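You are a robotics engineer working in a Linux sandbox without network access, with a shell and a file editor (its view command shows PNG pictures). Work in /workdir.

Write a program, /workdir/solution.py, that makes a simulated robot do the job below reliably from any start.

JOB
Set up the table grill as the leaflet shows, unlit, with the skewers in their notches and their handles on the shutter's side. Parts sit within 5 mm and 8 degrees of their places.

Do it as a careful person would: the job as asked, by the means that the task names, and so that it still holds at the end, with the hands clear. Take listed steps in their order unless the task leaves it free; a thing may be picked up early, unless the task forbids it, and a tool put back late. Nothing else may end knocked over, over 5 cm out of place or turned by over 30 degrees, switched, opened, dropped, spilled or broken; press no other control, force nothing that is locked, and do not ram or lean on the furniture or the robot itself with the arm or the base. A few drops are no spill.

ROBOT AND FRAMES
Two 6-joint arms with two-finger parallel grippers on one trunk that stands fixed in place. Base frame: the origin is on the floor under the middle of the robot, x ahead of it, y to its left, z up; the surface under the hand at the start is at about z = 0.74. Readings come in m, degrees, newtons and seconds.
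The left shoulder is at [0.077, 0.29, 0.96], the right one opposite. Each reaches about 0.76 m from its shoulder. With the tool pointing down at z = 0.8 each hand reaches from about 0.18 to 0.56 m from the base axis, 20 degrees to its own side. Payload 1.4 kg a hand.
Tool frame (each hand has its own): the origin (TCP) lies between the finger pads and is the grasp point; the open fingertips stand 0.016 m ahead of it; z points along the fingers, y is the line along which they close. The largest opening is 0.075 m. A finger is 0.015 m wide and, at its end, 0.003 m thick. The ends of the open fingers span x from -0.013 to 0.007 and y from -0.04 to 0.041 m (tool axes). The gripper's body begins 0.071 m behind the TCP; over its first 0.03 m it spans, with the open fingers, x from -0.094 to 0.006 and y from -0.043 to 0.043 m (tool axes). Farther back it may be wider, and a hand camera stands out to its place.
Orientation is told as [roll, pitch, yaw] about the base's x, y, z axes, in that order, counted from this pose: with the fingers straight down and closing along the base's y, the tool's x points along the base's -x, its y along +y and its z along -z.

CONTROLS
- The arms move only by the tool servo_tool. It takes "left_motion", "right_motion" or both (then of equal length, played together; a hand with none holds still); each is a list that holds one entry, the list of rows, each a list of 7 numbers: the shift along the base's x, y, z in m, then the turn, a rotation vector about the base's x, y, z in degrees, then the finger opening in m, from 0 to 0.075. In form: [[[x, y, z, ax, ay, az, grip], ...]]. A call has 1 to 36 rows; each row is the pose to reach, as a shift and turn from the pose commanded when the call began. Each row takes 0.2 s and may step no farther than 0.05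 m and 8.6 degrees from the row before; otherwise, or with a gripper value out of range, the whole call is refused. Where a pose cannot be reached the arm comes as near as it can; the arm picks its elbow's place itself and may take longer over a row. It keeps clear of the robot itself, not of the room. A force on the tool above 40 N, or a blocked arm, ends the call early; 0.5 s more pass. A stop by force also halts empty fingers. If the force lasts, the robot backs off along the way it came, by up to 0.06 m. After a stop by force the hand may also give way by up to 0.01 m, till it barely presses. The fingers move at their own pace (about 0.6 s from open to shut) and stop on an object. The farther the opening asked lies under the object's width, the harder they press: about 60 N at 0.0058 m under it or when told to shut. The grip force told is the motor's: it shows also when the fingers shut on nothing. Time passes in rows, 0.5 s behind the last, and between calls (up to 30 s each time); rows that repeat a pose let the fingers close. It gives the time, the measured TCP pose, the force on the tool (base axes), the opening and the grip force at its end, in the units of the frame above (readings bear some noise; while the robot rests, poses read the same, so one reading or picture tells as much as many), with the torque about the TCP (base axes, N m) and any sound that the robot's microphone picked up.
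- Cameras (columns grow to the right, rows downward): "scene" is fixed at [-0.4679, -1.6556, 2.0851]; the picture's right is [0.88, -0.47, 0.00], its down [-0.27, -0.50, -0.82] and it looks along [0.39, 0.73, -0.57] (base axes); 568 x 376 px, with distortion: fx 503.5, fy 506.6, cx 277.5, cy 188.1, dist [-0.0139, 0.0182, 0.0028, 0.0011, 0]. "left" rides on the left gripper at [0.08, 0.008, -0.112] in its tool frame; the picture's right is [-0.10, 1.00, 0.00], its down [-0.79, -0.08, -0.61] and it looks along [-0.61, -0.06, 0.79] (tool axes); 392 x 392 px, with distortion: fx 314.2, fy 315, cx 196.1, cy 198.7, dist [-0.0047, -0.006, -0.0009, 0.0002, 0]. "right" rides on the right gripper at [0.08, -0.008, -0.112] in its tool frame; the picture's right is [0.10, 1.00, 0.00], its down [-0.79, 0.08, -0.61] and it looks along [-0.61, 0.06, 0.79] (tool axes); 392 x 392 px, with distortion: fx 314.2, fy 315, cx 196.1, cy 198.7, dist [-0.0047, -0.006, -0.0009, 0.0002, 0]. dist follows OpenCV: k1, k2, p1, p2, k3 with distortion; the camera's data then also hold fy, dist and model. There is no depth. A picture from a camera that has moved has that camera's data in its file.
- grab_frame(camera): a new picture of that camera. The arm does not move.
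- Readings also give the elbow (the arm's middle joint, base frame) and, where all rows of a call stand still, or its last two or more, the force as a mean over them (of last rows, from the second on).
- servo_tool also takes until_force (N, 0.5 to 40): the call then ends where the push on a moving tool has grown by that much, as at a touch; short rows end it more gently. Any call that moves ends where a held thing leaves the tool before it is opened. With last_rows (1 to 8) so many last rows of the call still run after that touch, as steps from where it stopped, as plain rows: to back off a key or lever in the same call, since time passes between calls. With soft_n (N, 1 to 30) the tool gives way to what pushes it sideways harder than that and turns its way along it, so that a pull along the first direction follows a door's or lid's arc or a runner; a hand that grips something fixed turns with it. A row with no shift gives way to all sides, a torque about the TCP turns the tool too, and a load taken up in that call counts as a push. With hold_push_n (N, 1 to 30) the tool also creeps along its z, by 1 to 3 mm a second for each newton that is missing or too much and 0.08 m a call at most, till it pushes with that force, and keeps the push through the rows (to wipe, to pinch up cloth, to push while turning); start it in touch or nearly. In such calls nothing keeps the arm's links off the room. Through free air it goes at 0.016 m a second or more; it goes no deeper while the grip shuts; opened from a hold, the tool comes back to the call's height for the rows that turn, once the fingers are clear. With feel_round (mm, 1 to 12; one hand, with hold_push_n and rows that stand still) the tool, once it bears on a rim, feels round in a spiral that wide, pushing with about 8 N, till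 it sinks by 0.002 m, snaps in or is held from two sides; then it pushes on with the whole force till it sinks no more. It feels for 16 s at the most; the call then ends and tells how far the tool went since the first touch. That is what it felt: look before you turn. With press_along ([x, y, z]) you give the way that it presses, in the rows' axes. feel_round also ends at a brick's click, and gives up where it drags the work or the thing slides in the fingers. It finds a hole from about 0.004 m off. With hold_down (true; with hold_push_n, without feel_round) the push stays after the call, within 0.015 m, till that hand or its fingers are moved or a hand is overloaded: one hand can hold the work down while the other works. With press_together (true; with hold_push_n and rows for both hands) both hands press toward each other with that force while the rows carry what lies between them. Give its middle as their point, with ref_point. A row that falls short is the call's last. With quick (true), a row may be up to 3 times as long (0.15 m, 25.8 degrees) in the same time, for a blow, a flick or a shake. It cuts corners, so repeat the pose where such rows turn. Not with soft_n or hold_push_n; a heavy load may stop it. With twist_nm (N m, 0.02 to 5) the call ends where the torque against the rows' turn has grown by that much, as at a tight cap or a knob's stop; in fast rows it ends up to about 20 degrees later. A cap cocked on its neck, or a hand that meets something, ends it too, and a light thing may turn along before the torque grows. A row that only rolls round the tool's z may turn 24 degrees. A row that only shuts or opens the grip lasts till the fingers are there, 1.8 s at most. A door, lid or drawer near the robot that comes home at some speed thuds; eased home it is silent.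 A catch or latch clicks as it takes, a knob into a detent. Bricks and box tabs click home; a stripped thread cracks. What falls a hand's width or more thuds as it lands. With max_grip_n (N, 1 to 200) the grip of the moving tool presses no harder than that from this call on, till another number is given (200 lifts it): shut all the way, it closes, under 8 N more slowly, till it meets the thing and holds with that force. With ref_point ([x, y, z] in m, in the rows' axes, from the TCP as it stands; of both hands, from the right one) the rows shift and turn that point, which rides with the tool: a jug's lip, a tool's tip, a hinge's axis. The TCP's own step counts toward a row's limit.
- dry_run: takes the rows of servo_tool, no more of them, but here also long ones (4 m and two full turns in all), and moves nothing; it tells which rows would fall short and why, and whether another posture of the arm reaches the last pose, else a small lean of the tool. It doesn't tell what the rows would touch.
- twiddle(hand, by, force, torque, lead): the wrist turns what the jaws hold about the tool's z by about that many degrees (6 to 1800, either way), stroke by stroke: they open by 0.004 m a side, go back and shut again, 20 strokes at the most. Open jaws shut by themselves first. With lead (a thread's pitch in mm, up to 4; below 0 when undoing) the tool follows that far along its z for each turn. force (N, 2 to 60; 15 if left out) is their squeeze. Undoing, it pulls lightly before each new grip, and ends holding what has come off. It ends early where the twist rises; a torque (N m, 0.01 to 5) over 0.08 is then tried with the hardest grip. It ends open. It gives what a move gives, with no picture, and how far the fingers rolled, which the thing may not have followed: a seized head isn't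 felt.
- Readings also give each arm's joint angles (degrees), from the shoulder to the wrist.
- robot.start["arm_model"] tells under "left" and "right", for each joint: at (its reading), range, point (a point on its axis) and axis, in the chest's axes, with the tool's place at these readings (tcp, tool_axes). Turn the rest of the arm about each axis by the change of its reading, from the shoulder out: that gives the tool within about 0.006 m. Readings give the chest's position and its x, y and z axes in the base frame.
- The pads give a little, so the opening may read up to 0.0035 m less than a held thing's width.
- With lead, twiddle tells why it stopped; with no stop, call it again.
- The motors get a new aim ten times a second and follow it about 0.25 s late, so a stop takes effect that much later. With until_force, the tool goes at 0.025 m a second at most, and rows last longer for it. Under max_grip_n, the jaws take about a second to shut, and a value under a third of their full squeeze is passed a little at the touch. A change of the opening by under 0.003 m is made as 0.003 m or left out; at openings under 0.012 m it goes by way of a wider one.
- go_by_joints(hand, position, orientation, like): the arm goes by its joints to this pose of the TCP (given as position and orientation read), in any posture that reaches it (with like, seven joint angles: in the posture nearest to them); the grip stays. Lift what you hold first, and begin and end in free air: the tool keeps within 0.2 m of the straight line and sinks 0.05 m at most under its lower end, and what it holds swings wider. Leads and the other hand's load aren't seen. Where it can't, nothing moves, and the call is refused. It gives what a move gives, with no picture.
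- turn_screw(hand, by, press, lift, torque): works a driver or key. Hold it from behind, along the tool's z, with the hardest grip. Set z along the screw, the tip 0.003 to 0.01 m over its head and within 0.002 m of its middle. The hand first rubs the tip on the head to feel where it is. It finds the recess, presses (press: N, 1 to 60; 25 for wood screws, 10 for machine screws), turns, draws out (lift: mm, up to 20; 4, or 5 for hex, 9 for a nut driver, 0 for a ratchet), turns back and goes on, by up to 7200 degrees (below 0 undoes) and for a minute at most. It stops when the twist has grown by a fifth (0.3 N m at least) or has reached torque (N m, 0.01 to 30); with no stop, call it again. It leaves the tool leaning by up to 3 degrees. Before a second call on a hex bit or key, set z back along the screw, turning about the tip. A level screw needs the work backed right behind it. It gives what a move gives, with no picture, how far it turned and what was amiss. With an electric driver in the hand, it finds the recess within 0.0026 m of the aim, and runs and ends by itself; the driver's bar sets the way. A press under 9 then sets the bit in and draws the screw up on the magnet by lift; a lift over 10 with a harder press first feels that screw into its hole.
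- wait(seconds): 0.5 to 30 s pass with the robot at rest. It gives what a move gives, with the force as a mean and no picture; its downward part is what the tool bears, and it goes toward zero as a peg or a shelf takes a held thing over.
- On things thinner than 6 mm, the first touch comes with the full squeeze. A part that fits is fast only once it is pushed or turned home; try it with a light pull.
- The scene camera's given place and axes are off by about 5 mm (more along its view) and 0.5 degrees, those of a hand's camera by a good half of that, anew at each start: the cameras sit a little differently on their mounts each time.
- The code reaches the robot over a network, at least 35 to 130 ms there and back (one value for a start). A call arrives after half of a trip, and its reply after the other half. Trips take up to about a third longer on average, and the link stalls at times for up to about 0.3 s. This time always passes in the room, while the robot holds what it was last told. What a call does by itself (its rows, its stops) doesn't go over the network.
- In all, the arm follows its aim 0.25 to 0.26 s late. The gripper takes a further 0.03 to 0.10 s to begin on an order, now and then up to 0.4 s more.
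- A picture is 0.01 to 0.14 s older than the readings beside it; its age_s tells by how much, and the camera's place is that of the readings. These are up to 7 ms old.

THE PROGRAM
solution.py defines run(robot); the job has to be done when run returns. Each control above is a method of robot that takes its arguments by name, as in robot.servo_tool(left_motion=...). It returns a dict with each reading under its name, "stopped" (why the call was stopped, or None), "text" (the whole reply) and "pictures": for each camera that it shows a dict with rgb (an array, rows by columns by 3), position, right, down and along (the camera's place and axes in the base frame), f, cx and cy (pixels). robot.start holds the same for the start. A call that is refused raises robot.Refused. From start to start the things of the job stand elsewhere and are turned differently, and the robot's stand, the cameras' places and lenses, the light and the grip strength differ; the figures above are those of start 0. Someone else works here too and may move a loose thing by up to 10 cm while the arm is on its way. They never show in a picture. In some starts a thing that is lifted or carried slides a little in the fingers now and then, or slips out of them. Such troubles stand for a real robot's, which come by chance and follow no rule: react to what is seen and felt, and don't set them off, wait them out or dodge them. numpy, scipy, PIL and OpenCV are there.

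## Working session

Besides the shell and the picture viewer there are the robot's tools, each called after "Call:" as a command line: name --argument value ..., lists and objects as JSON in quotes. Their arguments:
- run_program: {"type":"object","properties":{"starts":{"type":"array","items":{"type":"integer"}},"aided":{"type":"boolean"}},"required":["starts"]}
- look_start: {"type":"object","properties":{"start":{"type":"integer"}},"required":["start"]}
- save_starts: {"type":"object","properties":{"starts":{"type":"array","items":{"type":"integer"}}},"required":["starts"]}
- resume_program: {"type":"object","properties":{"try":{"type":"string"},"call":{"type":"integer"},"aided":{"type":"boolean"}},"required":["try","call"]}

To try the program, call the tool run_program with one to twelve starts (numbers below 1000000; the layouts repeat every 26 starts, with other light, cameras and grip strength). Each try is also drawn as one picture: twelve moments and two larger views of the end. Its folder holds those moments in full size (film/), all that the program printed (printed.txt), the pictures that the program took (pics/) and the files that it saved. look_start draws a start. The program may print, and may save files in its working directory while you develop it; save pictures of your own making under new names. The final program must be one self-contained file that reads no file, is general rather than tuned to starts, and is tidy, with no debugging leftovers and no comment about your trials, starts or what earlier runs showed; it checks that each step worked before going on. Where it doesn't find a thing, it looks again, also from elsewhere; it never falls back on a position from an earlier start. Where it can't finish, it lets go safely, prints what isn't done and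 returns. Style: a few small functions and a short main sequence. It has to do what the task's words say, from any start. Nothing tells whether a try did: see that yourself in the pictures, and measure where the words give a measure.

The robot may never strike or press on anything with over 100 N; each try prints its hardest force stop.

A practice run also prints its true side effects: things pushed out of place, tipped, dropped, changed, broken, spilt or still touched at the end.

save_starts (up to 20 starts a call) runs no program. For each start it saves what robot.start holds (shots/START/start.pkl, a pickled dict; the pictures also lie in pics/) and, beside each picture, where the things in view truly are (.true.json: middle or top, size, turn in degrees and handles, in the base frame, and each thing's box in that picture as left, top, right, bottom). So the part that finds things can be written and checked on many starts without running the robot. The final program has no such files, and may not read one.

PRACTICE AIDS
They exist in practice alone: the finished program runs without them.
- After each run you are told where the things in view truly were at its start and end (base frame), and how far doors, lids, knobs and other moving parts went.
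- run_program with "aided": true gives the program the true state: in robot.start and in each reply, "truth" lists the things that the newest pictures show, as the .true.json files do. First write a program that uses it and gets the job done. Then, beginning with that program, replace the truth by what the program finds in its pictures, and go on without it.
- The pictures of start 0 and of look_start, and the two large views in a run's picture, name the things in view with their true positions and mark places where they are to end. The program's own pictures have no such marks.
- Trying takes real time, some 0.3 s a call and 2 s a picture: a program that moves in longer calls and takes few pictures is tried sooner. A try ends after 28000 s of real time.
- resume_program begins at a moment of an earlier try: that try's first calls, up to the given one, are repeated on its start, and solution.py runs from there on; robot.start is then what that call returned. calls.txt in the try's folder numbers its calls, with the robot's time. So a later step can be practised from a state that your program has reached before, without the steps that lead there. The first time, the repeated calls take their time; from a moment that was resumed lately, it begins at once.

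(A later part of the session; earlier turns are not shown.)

```bash
cd /workdir; ls; wc -l src/*.py; cat build.py; cat src/a_geo.py
```

```text
build.py
cam.py
core.py
ds.py
e1.py
e2.py
e3.py
ed.py
f1.py
f2.py
g1.py
g2.pkl
g2.py
g3.pkl
g3.py
g4.pkl
g4.py
j1.py
j2.py
kin.py
l1.py
l2.py
l3.py
lg.py
lib0.py
ov.py
p1.py
p2.pkl
p2.py
pg.py
pics
plot.py
runs
sheet.py
shots
solution.py
src
start0
t1.py
t10.py
t11.py
t12.py
t13.py
t14.py
t15.py
t16.py
t2.py
t3.py
t4.py
t5.py
t6.py
t7.py
t8.py
t9.py
truth.py
view
x_dbg.py
x_fric.py
x_main.py
x_survey.py
  281 src/a_geo.py
  147 src/b_see.py
  208 src/c_arm.py
   84 src/d_plan.py
   99 src/e_find.py
  148 src/f_bench.py
  123 src/g_grip.py
  193 src/h_hand.py
 1283 total
import glob,sys
src=''.join(open(f).read() for f in sorted(glob.glob('/workdir/src/[a-y]_*.py')))
open('/workdir/core.py','w').write(src)
if len(sys.argv)>1:
    open('/workdir/solution.py','w').write(src+''.join('\n\n'+open(f).read() for f in sys.argv[1:] if f!='final'))
"""Sets up the table grill as its leaflet shows.

The hand cameras find every part by fitting its shape to their pictures. The same fits calibrate the arms, so that
grips and placings, which are planned clear of everything around, land within about a millimetre.
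Lengths are in metres and angles in radians, except in the tables of measures (millimetres and degrees).
"""
import itertools
from collections import Counter
from functools import cached_property, lru_cache

import cv2
import numpy as np
from numpy.linalg import inv, norm
from scipy.linalg import block_diag
from scipy.ndimage import maximum_filter
from scipy.sparse.csgraph import dijkstra
from scipy.spatial.transform import Rotation
from scipy.special import expit

MM, DEG = 1e-3, np.pi / 180
TABLE = 0.74
OPEN = 0.075
X, Y, Z = 0, 1, 2
RNG = np.random.default_rng(0)


class Trouble(Exception):
    """A step did not work out."""


# ---------------------------------------------------------------- poses (4 x 4, any number of them at once)

def shift(x=0.0, y=0.0, z=0.0):
    place = np.stack(np.broadcast_arrays(x, y, z), -1)
    pose = np.tile(np.eye(4), place.shape[:-1] + (1, 1))
    pose[..., :3, 3] = place
    return pose


def turn(axis, angle):
    pose = np.tile(np.eye(4), np.shape(angle) + (1, 1))
    i, j = (axis + 1) % 3, (axis + 2) % 3
    pose[..., i, i] = pose[..., j, j] = np.cos(angle)
    pose[..., j, i], pose[..., i, j] = np.sin(angle), -np.sin(angle)
    return pose


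def twist(move):
    """The pose made of a shift and a rotation vector."""
    pose = shift(move[..., 0], move[..., 1], move[..., 2])
    pose[..., :3, :3] = Rotation.from_rotvec(move[..., 3:].reshape(-1, 3)).as_matrix().reshape(pose[..., :3, :3].shape)
    return pose


def untwist(pose):
    turns = Rotation.from_matrix(pose[..., :3, :3].reshape(-1, 3, 3)).as_rotvec()
    return np.concatenate([pose[..., :3, 3], turns.reshape(pose[..., :3, 3].shape)], -1)


def apply(pose, points):
    return points @ np.swapaxes(pose[..., :3, :3], -1, -2) + pose[..., None, :3, 3]


def six(millimetres, degrees):
    """Three lengths and three angles; one number stands for all three."""
    return np.r_[np.broadcast_to(millimetres, 3) * MM, np.broadcast_to(degrees, 3) * DEG]


def combinations(*choices):
    """One flat array for each list of choices, together holding every combination."""
    return [grid.ravel() for grid in np.meshgrid(*choices, indexing='ij')]


def between(start, end, step=0.01, angle=3 * DEG):
    """The poses of a straight move, without its start."""
    move = untwist(inv(start) @ end)
    count = int(max(norm(move[:3]) / step, norm(move[3:]) / angle)) + 1
    return start @ twist(np.arange(1, count + 1)[:, None] / count * move)


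# ---------------------------------------------------------------- shapes

def box_distance(points, boxes):
    """Signed distance of points (..., 3) from each of the boxes (n, 3, 2)."""
    x, y, z = (np.maximum(boxes[:, i, 0] - points[..., i, None], points[..., i, None] - boxes[:, i, 1]) for i in range(3))
    return np.sqrt(x.clip(0) ** 2 + y.clip(0) ** 2 + z.clip(0) ** 2) + np.minimum(np.maximum(np.maximum(x, y), z), 0)


def box_edges(boxes, step):
    """Points on the outer and inner edges of a union of boxes, with the edges' directions."""
    points, ways = [np.zeros((0, 3))], [np.zeros((0, 3))]
    for box, axis, a, b in itertools.product(boxes, range(3), (0, 1), (0, 1)):
        way, u, v = np.roll(np.eye(3), -axis, 0)
        count = int(np.ptp(box[axis]) / step + 0.5)
        along = box[axis, 0] + np.ptp(box[axis]) * (np.arange(count) + 0.5) / max(count, 1)
        line = along[:, None] * way + u * box[:, a] + v * box[:, b]
        filled = sum((box_distance(line + 0.2 * MM * (s * u + t * v), boxes) < 0).any(-1)
                     for s in (-1, 1) for t in (-1, 1))
        points.append(line[filled % 2 == 1])
        ways.append(np.tile(way, (len(points[-1]), 1)))
    return np.vstack(points), np.vstack(ways)


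def mirrored(boxes, axis):
    """The boxes (x from, x to, y from, y to, z from, z to) and their mirror images."""
    images = np.array(boxes, float).reshape(-1, 3, 2)
    images[:, axis] = -images[:, axis, ::-1]
    return list(boxes) + images.reshape(-1, 6).tolist()


def lump(middle, half, profile, squareness, axis=X):
    """The corners of a rounded body: rings round an axis, scaled as the profile says."""
    angle = np.arange(16) * np.pi / 8
    ring = np.stack([np.cos(angle), np.sin(angle)], 1)
    ring /= norm(ring, squareness, axis=1, keepdims=True)
    points = [(side * along, *(scale * point)) for along, scale in profile for side in (-1, 1) for point in ring]
    return np.roll(points, axis, 1) * half + middle


class Shape:
    """A union of boxes and rounded lumps, given in millimetres."""

    def __init__(self, boxes=(), lumps=(), step=3):
        self.boxes = np.reshape(boxes, (-1, 3, 2)) * MM
        self.lumps = [np.array(points) * MM for points in lumps]
        self.step = step * MM
        around = np.reshape([np.stack([p.min(0), p.max(0)], 1) for p in self.lumps], (-1, 3, 2))
        self.solids = np.concatenate([self.boxes, around])
        self.cores = np.concatenate([self.boxes, around + np.ptp(around, axis=2)[..., None] * [0.12, -0.12]])
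        self.bounds = np.stack([self.solids[..., 0].min(0), self.solids[..., 1].max(0)], 1)
        self.middle, self.size = self.bounds.mean(1), np.ptp(self.bounds, axis=1)

    @cached_property
    def edges(self):
        return box_edges(self.boxes, self.step)

    @cached_property
    def skin(self):
        """Points that stand for the shape in checks for clearance."""
        return np.vstack([box_edges(self.boxes, 5 * MM)[0][::2], *(points[::2] for points in self.lumps)])

    def outline(self, eye):
        """Points on the edges and on the lumps' contours as seen from eye, their directions and roughness."""
        points, ways = [self.edges[0]], [self.edges[1]]
        for corners in self.lumps:
            sight = np.linalg.svd([corners.mean(0) - eye])[2]
            rays = (corners - eye) @ sight.T
            flat = (rays[:, 1:] / np.abs(rays[:, :1]) * norm(corners.mean(0) - eye)).astype(np.float32)
            ring = cv2.convexHull(flat, returnPoints=False)[:, 0]
            ring = np.r_[ring, ring[0]]
            length = np.r_[0, np.cumsum(norm(np.diff(flat[ring], axis=0), axis=1))]
            along = np.arange(self.step / 2, length[-1], self.step)
            points.append(np.stack([np.interp(along, length, c) for c in corners[ring].T], 1))
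            way = np.diff(corners[ring], axis=0)[np.searchsorted(length, along) - 1]
            ways.append(way / norm(way, axis=1, keepdims=True))
        roughness = np.where(np.arange(sum(map(len, points))) < len(points[0]), 0, 0.6 * MM)
        return np.vstack(points), np.vstack(ways), roughness


def hidden(points, eye, boxes):
    """Whether a box lies between the eye and each point."""
    way = (eye - points)[..., None, :] + 1e-9
    a, b = (boxes[..., 0] + 1e-4 - points[..., None, :]) / way, (boxes[..., 1] - 1e-4 - points[..., None, :]) / way
    enter, leave = np.minimum(a, b).max(-1), np.maximum(a, b).min(-1)
    return ((leave > np.maximum(enter, 0.01)) & (enter < 1)).any(-1)


def skewer_shape(piece):
    return Shape([(-70, 66, -2, 2, 8.5, 12.5), (-100, -70, -4.5, 4.5, 8.5, 12.5)],
                 [piece + (x, 0, 10.5) for x in (-23.5, 0, 23.5)], 2.5)


# Each shape stands on z = 0 with its length along x. The grill's shutter side is -y; a skewer's handle is at -x.
SHAPES = {
    'grill': Shape(
        [(-130, 130, -50, 50, 6, 20.5), (-31.9, 31.9, -76.9, -66, 12, 16.6)]
        + mirrored([(-130, 130, 50, 66, 6, 100), (-114, 114, 40, 50, 20.5, 46)], Y)
        + mirrored([(114, 130, -50, 50, 20.5, 86.6), (114, 130, -37.8, 37.8, 86.6, 100), (102, 114, -40, 40, 20.5, 46),
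                    (114, 130, 48.2, 50, 86.6, 100), (114, 130, -50, -48.2, 86.6, 100), (84, 96, -66.8, -66, 8, 84),
                    (29.3, 31.9, -76.9, -66, 16.6, 45), (21.1, 29.3, -76.9, -74.4, 16.6, 45)], X), step=4),
    'shutter': Shape([(-28, 28, -3, 3, 0, 45)], step=2),
    'holder': Shape([(-36, 36, -16, 16, 0, 4)] + mirrored([(-36, 36, 4.2, 16, 4, 16)], Y)
                    + mirrored([(29.5, 36, -4.2, 4.2, 4, 16)], X)),
    'pan': Shape([(-100, 100, -38, 38, 0, 2.5), (-18, 18, -2.7, 2.7, 2.5, 24)]
                 + mirrored([(-100, 100, 36, 38, 2.5, 10)], Y) + mirrored([(98, 100, -36, 36, 2.5, 10)], X)),
    'grate': Shape([(-55, 55, -9.2, 9.2, 0, 5.3), (-15.5, 15.5, -3.6, 3.6, 5.3, 24)]
                   + mirrored([(-55, 55, 40, 48.5, 0, 5.3)], Y)
                   + mirrored([(45.2, 55, -40, 40, 0, 5.3)]
                              + [(x - 4.15, x + 4.15, -40, 40, 0, 5.3) for x in (7.05, 21.15, 35.25)], X)),
    'charcoal': Shape(lumps=[lump((0, 0, 11.5), (42.5, 12.5, 11.5), [(1, .5), (.92, .72), (.7, .94), (.3, 1)], 3)]),
    'rail': Shape([(-130, 130, -4.5, 4.5, 0, 17.5)]
                  + mirrored([(x + 2.6, end - 2.6, -4.5, 4.5, 17.5, 20.5) for x, end in ((0, 44), (44, 88), (88, 132.6))]
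                             + [(x + 6, end - 6, -4.5, 4.5, 20.5, 24) for x, end in ((0, 44), (44, 88), (88, 133))], X)),
    'chicken': skewer_shape(lump(0, (12.5, 13.5, 11), [(1, .55), (.75, .88), (.3, 1)], 2.8)),
    'leek': skewer_shape(lump(0, (10.5, 13.5, 10.5), [(1, .93), (.94, 1)], 2, Y)),
    'platter': Shape([(-95, 95, -130, 130, 0, 4)] + mirrored([(-87, 87, 126, 130, 4, 8)], Y)
                     + mirrored([(91, 95, -122, 122, 4, 8)], X), step=6),
    'leaflet': Shape([(-215, 215, 0, 60, -30, 335)], step=6),
    # Where the hands never go, seen from the grill: its work place ends there.
    'beyond': Shape([(-1400, -480, -900, 900, -100, 900), (410, 900, -280, 400, 0, 35), (450, 900, 150, 400, 0, 350)]),
    # Where things may be that have not been found yet, seen from the grill and from the robot.
    'unsurveyed': Shape([(-900, 900, -300, 400, 0, 60), (-330, 270, 170, 400, 0, 120), (-330, 270, 230, 400, 0, 300)]),
    'unknown': Shape([(150, 900, -900, 900, 700, 850), (520, 900, -900, 900, 700, 1050)]),
    'hand': Shape([(-95, 115, -60, 60, -280, 20)]),
    'trunk': Shape([(-100, 145, -430, 430, 800, 895)]),
    'shoulders': Shape([(-110, -30, -40, 40, 895, 1700)] + mirrored([(10, 115, 250, 350, 895, 1000)], Y)),
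}


def clearance(points, radii, obstacles):
    """How far each set of balls (m, n, 3) stays from the table and the obstacles (shape, pose); exact up to 3 cm."""
    radii = np.broadcast_to(radii, points.shape[:-1])
    gap = np.minimum((points[..., Z] - TABLE - radii).min(1), 0.03)
    middles = points.mean(1)
    sizes = (norm(points[:1] - middles[:1, None], axis=2) + radii[:1]).max(initial=0)
    for shape, pose in obstacles:
        back = inv(pose)
        sets = np.flatnonzero(box_distance(apply(back, middles), shape.bounds[None])[:, 0] - sizes < gap.clip(0))
        local = apply(back, points[sets])
        out = np.abs(local - shape.middle) - shape.size / 2
        out = np.maximum(np.maximum(out[..., X], out[..., Y]), out[..., Z]) - radii[sets]
        rows, balls = np.nonzero(out < gap[sets, None].clip(0))
        np.minimum.at(gap, sets[rows], box_distance(local[rows, balls], shape.solids).min(-1) - radii[rows, balls])
    return gap


# ---------------------------------------------------------------- the arm and its gripper

DOWN = turn(Y, np.pi)  # the tool pointing straight down, its camera on the robot's side
LINKS = [((0, 0, 0), Z), ((0.02, 0, 0), Y), ((0, 0, 0.264), Y), ((-0.06, 0, 0.245), Y), ((0, 0, 0.0739), X),
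         ((0, 0, 0), Z)]
FLANGE = shift(0.0441, 0, 0.1663)
LIMITS = np.array([(-135, -70, 37, -86, -75, -116), (135, 116, 165, 86, 75, 116)]) * DEG
TIP = 16 * MM
# Cross-sections of a finger: z, x from, x to, and y from, y to as counted from the pad.
FINGER = np.array([(16, -5, 6, 0, 2.5), (-11, -29, 6, 0.5, 7.5), (-32, -49, 6, 1, 16), (-45, -70, 6, 1.3, 21),
                   (-53, -94, 6, 1.5, 24), (-70, -94, 6, 1.5, 24)]) * MM


def chain(joints):
    """The frames of the six joints and of the tool, seen from the arm's foot."""
    frames = [np.eye(4)]
    for i, (offset, axis) in enumerate(LINKS):
        frames.append(frames[-1] @ shift(*offset) @ turn(axis, joints[..., i]))
    return frames[1:] + [frames[-1] @ FLANGE]


def solve_joints(tool, least_bend=0.0):
    """The joint angles for tool poses seen from the arm's foot; the elbow keeps the least bend if the arm is too short."""
    upper, fore, bend, link = 0.264, np.hypot(0.06, 0.245), np.arctan2(0.06, 0.245), 0.0739
    wrist = (tool @ inv(FLANGE))[..., :3, 3]
    heading = np.arctan2(wrist[..., Y], wrist[..., X])
    hand = turn(Z, -heading) @ tool
    pitch = np.arctan2(hand[..., X, Z], hand[..., Z, Z]) % (2 * np.pi)
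    out = np.hypot(wrist[..., X], wrist[..., Y]) - 0.02 - link * np.sin(pitch)
    up = wrist[..., Z] - link * np.cos(pitch)
    cosine = np.clip((out ** 2 + up ** 2 - upper ** 2 - fore ** 2) / (2 * upper * fore), -1, np.cos(least_bend))
    elbow = np.arccos(cosine)
    shoulder = np.arctan2(out, up) - np.arctan2(fore * np.sin(elbow), upper + fore * cosine)
    return np.stack([heading, shoulder, elbow + bend, pitch - shoulder - elbow - bend,
                     -np.arcsin(hand[..., Y, Z].clip(-1, 1)), np.arctan2(hand[..., Y, X], hand[..., Y, Y])], -1)


def finger_pieces(width):
    """The corners of the convex pieces of both fingers, those at the tips first."""
    return [np.array([(x, side * (width / 2 + y), z) for z, *spans in FINGER[i:i + 2]
                      for x in spans[:2] for y in spans[2:]]) for i in range(len(FINGER) - 1) for side in (-1, 1)]


@lru_cache(maxsize=None)
def hand_balls():
    """Points that cover the shut gripper and its camera in the tool's frame, how they move as it opens, and radii."""
    balls = []
    for z, side in itertools.product(np.r_[16:-30:-4, -34:-72:-9] * MM, (-1, 1)):
        x0, x1, y0, y1 = (np.interp(-z, -FINGER[:, 0], column) for column in FINGER[:, 1:].T)
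        balls += [(x, side * y1, z, side / 2, 0) for x in np.linspace(x0, x1, int((x1 - x0) / 0.018) + 2)]
        balls += [(x, side * y0, z, side / 2, 0) for x in (x0, x1)]
    balls += [(x, y, -0.079, 0, 0.009) for x in np.linspace(-0.086, -0.002, 7) for y in (-0.036, 0, 0.036)]
    balls += [(-0.044, 0, -0.11, 0, 0.035), (-0.044, 0, -0.166, 0, 0.05), (0.087, 0, -0.122, 0, 0.028)]
    balls = np.array(balls + [(x, 0, -0.118, 0, 0.008) for x in (0, 0.02, 0.04, 0.06)])
    return balls[:, :3], balls[:, 3:4] * (0, 1, 0), balls[:, 4]
```

```bash
cd /workdir; cat src/b_see.py src/c_arm.py
```

```text
# ---------------------------------------------------------------- pictures

def camera_pose(picture):
    pose = shift(*picture['position'])
    pose[:3, :3] = Rotation.from_matrix(np.array([picture[key] for key in ('right', 'down', 'along')]).T).as_matrix()
    return pose


def project(lens, points):
    """The pixels of points given in the camera's frame."""
    depth = np.maximum(points[..., Z], 1e-3)
    x, y = (points[..., X] / depth).clip(-1.5, 1.5), (points[..., Y] / depth).clip(-1.5, 1.5)
    k1, k2, p1, p2 = lens['dist'][:4]
    r = x * x + y * y
    scale = 1 + k1 * r + k2 * r * r
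    return np.stack([lens['cx'] + lens['f'] * (x * scale + 2 * p1 * x * y + p2 * (r + 2 * x * x)),
                     lens['cy'] + lens['fy'] * (y * scale + p1 * (r + 2 * y * y) + 2 * p2 * x * y)], -1)


def lookup(image, pixels):
    """The image's values at the pixels, nought outside."""
    column, row = np.moveaxis(np.rint(pixels).astype(int), -1, 0)
    height, width = image.shape[-2:]
    inside = (column >= 0) & (column < width) & (row >= 0) & (row < height)
    return image[..., row.clip(0, height - 1), column.clip(0, width - 1)] * inside


def unobstructed(lens, mount, width):
    """Which pixels the hand's own gripper leaves free."""
    free = np.zeros(lens['rgb'].shape[:2], np.uint8)
    free[1:-1, 1:-1] = 1
    body = np.array(list(itertools.product((-0.094, 0.007), (-0.07, 0.07), (-0.064, -0.09))))
    for piece in finger_pieces(width) + [body]:
        cv2.fillConvexPoly(free, cv2.convexHull(np.rint(project(lens, apply(inv(mount), piece))).astype(np.int32)), 0)
    return cv2.erode(free, np.ones((7, 7), np.uint8)) > 0


DARK, PALE, RED, AMBER, GREEN = range(5)


class View:
    """A picture of a hand camera, and the means to fit shapes to it."""

    def __init__(self, picture, free):
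        self.picture, self.free = picture, free
        self.tones = cv2.GaussianBlur(np.sqrt(picture['rgb'].astype(np.float32)), (0, 0), 0.7)

    @cached_property
    def edge_maps(self):
        """For three blurs and twelve directions, how much edge there is near each pixel."""
        dx, dy = (cv2.Sobel(self.tones, cv2.CV_32F, *order) / 8 for order in ((1, 0), (0, 1)))
        strongest = (dx * dx + dy * dy).argmax(-1)[..., None]
        dx, dy = (np.take_along_axis(d, strongest, -1)[..., 0] for d in (dx, dy))
        strength, angle = np.minimum(np.hypot(dx, dy), 0.4) * self.free, np.arctan2(dy, dx)
        sharp = [strength * np.square(np.square(np.square(np.cos(angle - k * np.pi / 12)))) for k in range(12)]
        return [[cv2.GaussianBlur(edges, (0, 0), blur) for edges in sharp] for blur in (4, 2.5, 1.3)]

    @cached_property
    def colours(self):
        """How well each pixel suits each of the COLOURS, judged against the wood of the table."""
        logs = np.log(cv2.GaussianBlur(self.picture['rgb'].astype(np.float32), (0, 0), 0.8) + 4)
        light, warm, green = np.moveaxis(logs @ np.float32([[1 / 3, 1, -0.45], [1 / 3, 0, 1], [1 / 3, -1, -0.55]]), -1, 0)
        wood = self.free * np.exp(-((warm - 0.42) / 0.12) ** 2 - ((green - 0.02) / 0.05) ** 2) + 1e-6
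        for _ in range(3):
            warm, green = warm - np.average(warm, weights=wood), green - np.average(green, weights=wood)
            wood = self.free * np.exp(-(warm / 0.09) ** 2 - (green / 0.025) ** 2) + 1e-6
        warm = warm - (cv2.medianBlur(np.uint8(warm.clip(0, 0.3) * 255), 101) / 255) * (warm / 0.1).clip(0, 1)  # shade is warmer
        light = light - np.average(light, weights=wood)
        light = light - cv2.blur(light * wood, (91, 91)) / (cv2.blur(wood, (91, 91)) + 0.01)
        grey, ruddy = expit((-0.17 - warm) / 0.03) * expit((0.04 - green) / 0.02), expit((warm - 0.2) / 0.05)
        yellow = expit((green - 0.09 * warm + 0.01) / 0.02)
        leek = expit((green - 0.09) / 0.02) * expit((0.2 - warm) / 0.04)
        return np.float32([grey * expit(-light / 0.06), grey * expit(light / 0.06), ruddy * (1 - yellow), ruddy * yellow, leek])

    def visible(self, shape, pose, blockers):
        """The outline's points in sight, their pixels, the normals there (longer where it is rough) and their weights.

        The pose is given in the camera's frame, as are those of the blockers (pairs of a shape and a pose).
        """
        points, ways, roughness = shape.outline(inv(pose)[:3, 3])
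        seen = lookup(self.free, project(self.picture, apply(pose, points)))
        for other, place in [(shape, pose), *blockers]:
            local, eye = apply(inv(place) @ pose, points), inv(place)[:3, 3]
            if other is shape or hidden(local[seen], eye, other.bounds[None]).any():
                seen[seen] = ~hidden(local[seen], eye, other.cores)
        pixels = project(self.picture, apply(pose, points[seen]))
        along = project(self.picture, apply(pose, points[seen] + MM * ways[seen])) - pixels
        size = norm(along, axis=1) + 1e-9
        length = 1 + roughness[seen] * self.picture['f'] / norm(apply(pose, points[seen]), axis=1)
        return points[seen], pixels, along[:, ::-1] * (-1, 1) * (length / size)[:, None], np.minimum(size, 1)

    def nearest_edges(self, pixels, normals, reach):
        """How far along each normal the likeliest edge lies, and whether there is one."""
        steps = np.arange(-reach - 1, reach + 1.1, 0.5)
        across = pixels[:, None] + steps[:, None] * normals[:, None]
        profile = np.mean([cv2.remap(self.tones, (across + k * normals[:, None, ::-1] * (1, -1)).astype(np.float32),
                                     None, cv2.INTER_LINEAR, borderMode=cv2.BORDER_REPLICATE) for k in range(-2, 3)], 0)
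        slope = norm(profile[:, 2:] - profile[:, :-2], axis=-1)
        before, here, after, steps = slope[:, :-2], slope[:, 1:-1], slope[:, 2:], steps[2:-2]
        peaks = (here >= before) & (here > after) & (here > 0.2)
        score = peaks * np.minimum(here, 1.5) * np.exp(-(steps / reach) ** 2)
        best = np.arange(len(pixels)), score.argmax(1)
        fine = 0.25 * (before - after)[best] / np.minimum((before - 2 * here + after)[best], -1e-6)
        return steps[best[1]] + fine.clip(-0.25, 0.25), peaks[best]

    def rough_fit(self, shape, pose, spread, blockers):
        """The twist, out of many drawn from the spread (a covariance), that best lays the outline on edges."""
        points, _, normals, _ = self.visible(shape, pose, blockers)
        some = slice(None, None, len(points) // 250 + 1)
        points, normals = points[some], normals[some]
        bins = np.rint(np.arctan2(normals[:, 1], normals[:, 0]) * 12 / np.pi).astype(int) % 12
        middle, scatter = np.zeros(6), 2 * spread
        for level in (0, 0, 1, 1, 2, 2):
            tries = middle + RNG.normal(size=(400, 6)) @ np.linalg.cholesky(scatter).T
            pixels = project(self.picture, apply(pose @ twist(tries), points))
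            score = sum(lookup(edges, pixels[:, bins == k]).sum(1) for k, edges in enumerate(self.edge_maps[level]))
            score = score * (1 - 0.004 * np.sum(tries @ inv(spread) * tries, 1))
            best = tries[np.argsort(-score)[:30]]
            middle, scatter = best[:10].mean(0), np.cov(best.T) + 0.1 * scatter
        return middle

    def fit(self, shape, pose, spread, blockers=()):
        """The twist that lays the shape on the picture, its covariance, and the share of the outline that fits."""
        if len(self.visible(shape, pose, blockers)[0]) < 12:
            return np.zeros(6), spread, 0.0
        starts = np.zeros(6), self.rough_fit(shape, pose, spread, blockers)
        return max((self.fine_fit(shape, pose, spread, blockers, start) for start in starts),
                   key=lambda fit: fit[2] - 0.004 * fit[0] @ inv(spread) @ fit[0])

    def fine_fit(self, shape, pose, spread, blockers, move):
        for reach in (4, 3, 3, 2, 2, 1.5):
            points, pixels, normals, weights = self.visible(shape, pose @ twist(move), blockers)
            if len(points) < 12:
                return np.zeros(6), spread, 0.0
            offsets, found = self.nearest_edges(pixels, normals, reach)
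            nudged = project(self.picture, apply(pose @ twist(move + 1e-5 * np.eye(6)), points))
            slopes = (np.sum((nudged - pixels) * normals, -1) / np.sum(normals ** 2, -1)).T / 1e-5
            step = np.zeros(6)
            for _ in range(5):
                misfit = offsets - slopes @ step
                trust = found * weights * min(2, 300 / len(points)) / (1 + (misfit / (0.35 * reach)) ** 2)
                left = inv(slopes.T * trust @ slopes + inv(spread))
                step = left @ (slopes.T @ (trust * offsets) - inv(spread) @ move)
            move = move + step
        return move, left, np.average(found & (np.abs(misfit) < 1), weights=np.sqrt(weights) + 1e-9)


# ---------------------------------------------------------------- what is known, and how well

class Belief:
    """One Kalman filter over all small unknowns: the errors of the arms and cameras and of the things' places."""

    def __init__(self):
        self.values, self.spread = np.zeros(0), np.zeros((0, 0))

    def add(self, doubt):
        slots = slice(len(self.values), len(self.values) + len(doubt))
        self.values, self.spread = np.r_[self.values, 0 * doubt], block_diag(self.spread, np.diag(doubt ** 2))
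        return slots

    def fade(self, slots, doubt, keep=0.0):
        """Forgets some unknowns, wholly or in part."""
        self.values[slots] *= keep
        self.spread[slots] *= keep
        self.spread[:, slots] *= keep
        self.spread[slots, slots] += (1 - keep ** 2) * np.diag(doubt ** 2)

    def expect(self, predict, noise):
        """A predicted pose, how its twist depends on the unknowns, and its covariance."""
        pose = predict(self.values)
        slopes = untwist(inv(pose) @ predict(self.values + 1e-6 * np.eye(len(self.values)))).T / 1e-6
        return pose, slopes, slopes @ self.spread @ slopes.T + np.diag(noise ** 2)

    def learn(self, predict, noise, seen, left):
        """Takes in that a picture moved the predicted pose to seen and cut its covariance down to left."""
        before = self.values
        _, slopes, spread = self.expect(predict, noise)
        gain = self.spread @ slopes.T @ inv(spread)
        for _ in range(3):
            surprise = untwist(inv(predict(self.values)) @ seen) + slopes @ (self.values - before)
            self.values = before + gain @ surprise
        self.spread = self.spread - gain @ (spread - left) @ gain.T
        self.spread = (self.spread + self.spread.T) / 2


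BELIEF = Belief()


class Frame:
    """A pose known roughly: a base pose, on a carrier if there is one, times a small unknown twist."""

    def __init__(self, base, doubt, carrier=None):
        self.slots, self.base, self.carrier = BELIEF.add(doubt), base, carrier

    def put(self, base, doubt, carrier=None):
        self.base, self.carrier = base, carrier
        BELIEF.fade(self.slots, doubt)

    def loosen(self, doubt):
        """Keeps the pose but allows that it has changed."""
        self.put(self.base @ twist(BELIEF.values[self.slots]), doubt, self.carrier)

    def pose_for(self, values):
        own = self.base @ twist(values[..., self.slots])
        return own if self.carrier is None else self.carrier.pose_for(values) @ own

    @property
    def pose(self):
        return self.pose_for(BELIEF.values)


class Thing(Frame):
    def __init__(self, kind, base, doubt, carrier=None):
        super().__init__(base, doubt, carrier)
        self.kind, self.shape = kind, SHAPES[kind]

    @property
    def middle(self):
        return apply(self.pose, self.shape.middle[None])[0]


# ---------------------------------------------------------------- driving an arm

DRIFT = six(0.8, 0.2)  # the part of the tool's error that changes from place to place
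LEAST_BEND = 20 * DEG  # a straighter elbow makes the force reading run wild


class Arm:
    """One arm with its camera. Joint angles are those read; poses are the true ones as far as known."""

    def __init__(self, robot, side):
        self.robot, self.side, self.sign = robot, side, 1 if side == 'left' else -1
        self.foot = Frame(shift(0.06, 0.3 * self.sign, 0.96), six(5, 0.7))
        self.offsets, self.sag = BELIEF.add(np.array([1, 1.5, 1.5, 3, 3, 3]) * DEG), BELIEF.add(np.ones(3) * DEG)
        self.drift = BELIEF.add(DRIFT)
        self.joints, self.grip, self.held = np.zeros(6), OPEN, None
        self.note(robot.start)
        self.lens = robot.start['pictures'][side]
        self.camera = Frame(inv(self.reading) @ camera_pose(self.lens), six(3, 0.4), self)

    def note(self, reply):
        self.reading = shift(*reply[self.side + '_position']) @ DOWN
        tilt = Rotation.from_euler('xyz', reply[self.side + '_orientation'], degrees=True)
        self.reading[:3, :3] = tilt.as_matrix() @ self.reading[:3, :3]
        joints = solve_joints(inv(self.foot.base) @ self.reading)
        BELIEF.fade(self.drift, DRIFT, 0.97 * np.exp(-norm(joints - self.joints) / 1.5))
        self.joints, self.width = joints, reply[self.side + '_gripper_width']
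        self.force = np.array(reply[self.side + '_force'])

    def joint_errors(self, values, joints):
        lever = np.sin(np.cumsum(joints[..., 1:4], -1)) * (0.5, 0.5, 0.3)
        lever = np.cumsum(lever[..., ::-1], -1)[..., ::-1] - (0.7, 0.4, 0)
        return values[..., self.offsets] + (values[..., self.sag] * lever) @ np.eye(6)[1:4]

    def pose_for(self, values, joints=None):
        joints = self.joints if joints is None else joints
        tool = chain(joints + self.joint_errors(values, joints))[-1]
        return self.foot.pose_for(values) @ tool @ twist(values[..., self.drift])

    @property
    def pose(self):
        return self.pose_for(BELIEF.values)

    def joints_for(self, tools):
        tools = inv(self.foot.pose) @ tools @ inv(twist(BELIEF.values[self.drift]))
        true = solve_joints(tools, LEAST_BEND + BELIEF.values[self.offsets][2])
        return true - self.joint_errors(BELIEF.values, true - self.joint_errors(BELIEF.values, true))

    def slack(self, tools):
        """How far the joints stay within their limits at these poses; below zero the arm cannot get there."""
        joints = self.joints_for(tools)
        return np.minimum(joints - LIMITS[0], LIMITS[1] - joints).min(-1)

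    def play(self, path, pace=1.0):
        """Follows a path of joint angles that begins where the arm is; pace 1 is the fastest."""
        path = np.vstack([self.joints, path])
        path = np.vstack([path[:1], *(np.linspace(a, b, int(norm(b - a) / 0.02) + 2)[1:] for a, b in zip(path, path[1:]))])
        poses = self.foot.base @ chain(path)[-1]
        steps = untwist(inv(poses[:-1]) @ poses[1:])
        effort = np.maximum(norm(steps[:, :3], axis=1) / 0.04, norm(steps[:, 3:], axis=1) / (7 * DEG))
        effort = np.r_[0, np.cumsum(effort)] / pace
        marks = np.linspace(0, effort[-1], int(effort[-1]) + 2)
        rows = self.foot.base @ chain(np.stack([np.interp(marks, effort, angles) for angles in path.T], 1))[-1]
        for first in range(0, len(rows) - 1, 36):
            self.send(rows[first], rows[first + 1:first + 37])

    def send(self, start, poses, **options):
        turns = Rotation.from_matrix(poses[:, :3, :3] @ start[:3, :3].T).as_rotvec(degrees=True)
        rows = np.c_[poses[:, :3, 3] - start[:3, 3], turns, np.full(len(poses), self.grip)]
        reply = self.robot.servo_tool(**{self.side + '_motion': [rows.tolist()]}, **options)
        self.note(reply)
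        if reply['stopped']:
            raise Trouble(reply['stopped'])

    def move(self, tool, pace=0.4):
        """A straight move; it tells by how far the tool fell short."""
        self.play(self.joints_for(between(self.pose, tool)), pace)
        return norm((self.pose - tool)[:3, 3])

    def set_grip(self, width, **options):
        self.grip = float(np.clip(width, 0, OPEN))
        self.send(np.eye(4), np.eye(4)[None], **options)

    def look(self):
        picture = self.robot.grab_frame(camera=self.side)['pictures'][self.side]
        return Shot(self, picture, unobstructed(picture, inv(self.pose) @ self.camera.pose, self.width))

    def find_fingertips(self, picture):
        """Tells where the camera truly sits from where it sees the fingers."""
        tips = Thing('hand', np.eye(4), six(0.1, 0.05), self)
        tips.shape = Shape(lumps=[piece / MM for piece in finger_pieces(self.width)[:2]], step=1)
        Shot(self, picture, np.ones(picture['rgb'].shape[:2], bool)).locate(tips)


class Shot(View):
    """A view together with the arm's posture when it was taken."""

    def __init__(self, arm, picture, free):
        super().__init__(picture, free)
        self.arm, self.joints = arm, arm.joints

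    def eye_for(self, values):
        camera = self.arm.camera
        return self.arm.pose_for(values, self.joints) @ camera.base @ twist(values[..., camera.slots])

    @property
    def eye(self):
        return self.eye_for(BELIEF.values)

    def guess(self, shape, pose, doubt, others=()):
        """The share of a shape's outline that can be laid on edges near a pose, and where; nothing is learnt from it."""
        back = inv(self.eye)
        move, _, share = self.fit(shape, back @ pose, np.diag(doubt ** 2), [(o.shape, back @ o.pose) for o in others])
        return share, pose @ twist(move)

    def locate(self, thing, others=(), least=0.5, start=None):
        """The share of a thing's outline that can be laid on edges; if that is enough, the belief learns from it."""
        def predict(values):
            return inv(self.eye_for(values)) @ thing.pose_for(values)
        noise, back = six(0.3, 0.1), inv(self.eye)
        pose, _, spread = BELIEF.expect(predict, noise)
        blockers = [(other.shape, back @ other.pose) for other in others if other is not thing]
        move, left, share = self.fit(thing.shape, pose, spread, blockers) if start is None else self.fine_fit(
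            thing.shape, pose, spread, blockers, untwist(inv(thing.pose) @ start))
        if share >= least:
            BELIEF.learn(predict, noise, pose @ twist(move), left)
        return share

    def sees(self, thing, others=()):
        """How many points of a thing's outline are in sight."""
        back = inv(self.eye)
        blockers = [(other.shape, back @ other.pose) for other in others if other is not thing]
        return len(self.visible(thing.shape, back @ thing.pose, blockers)[0])
```

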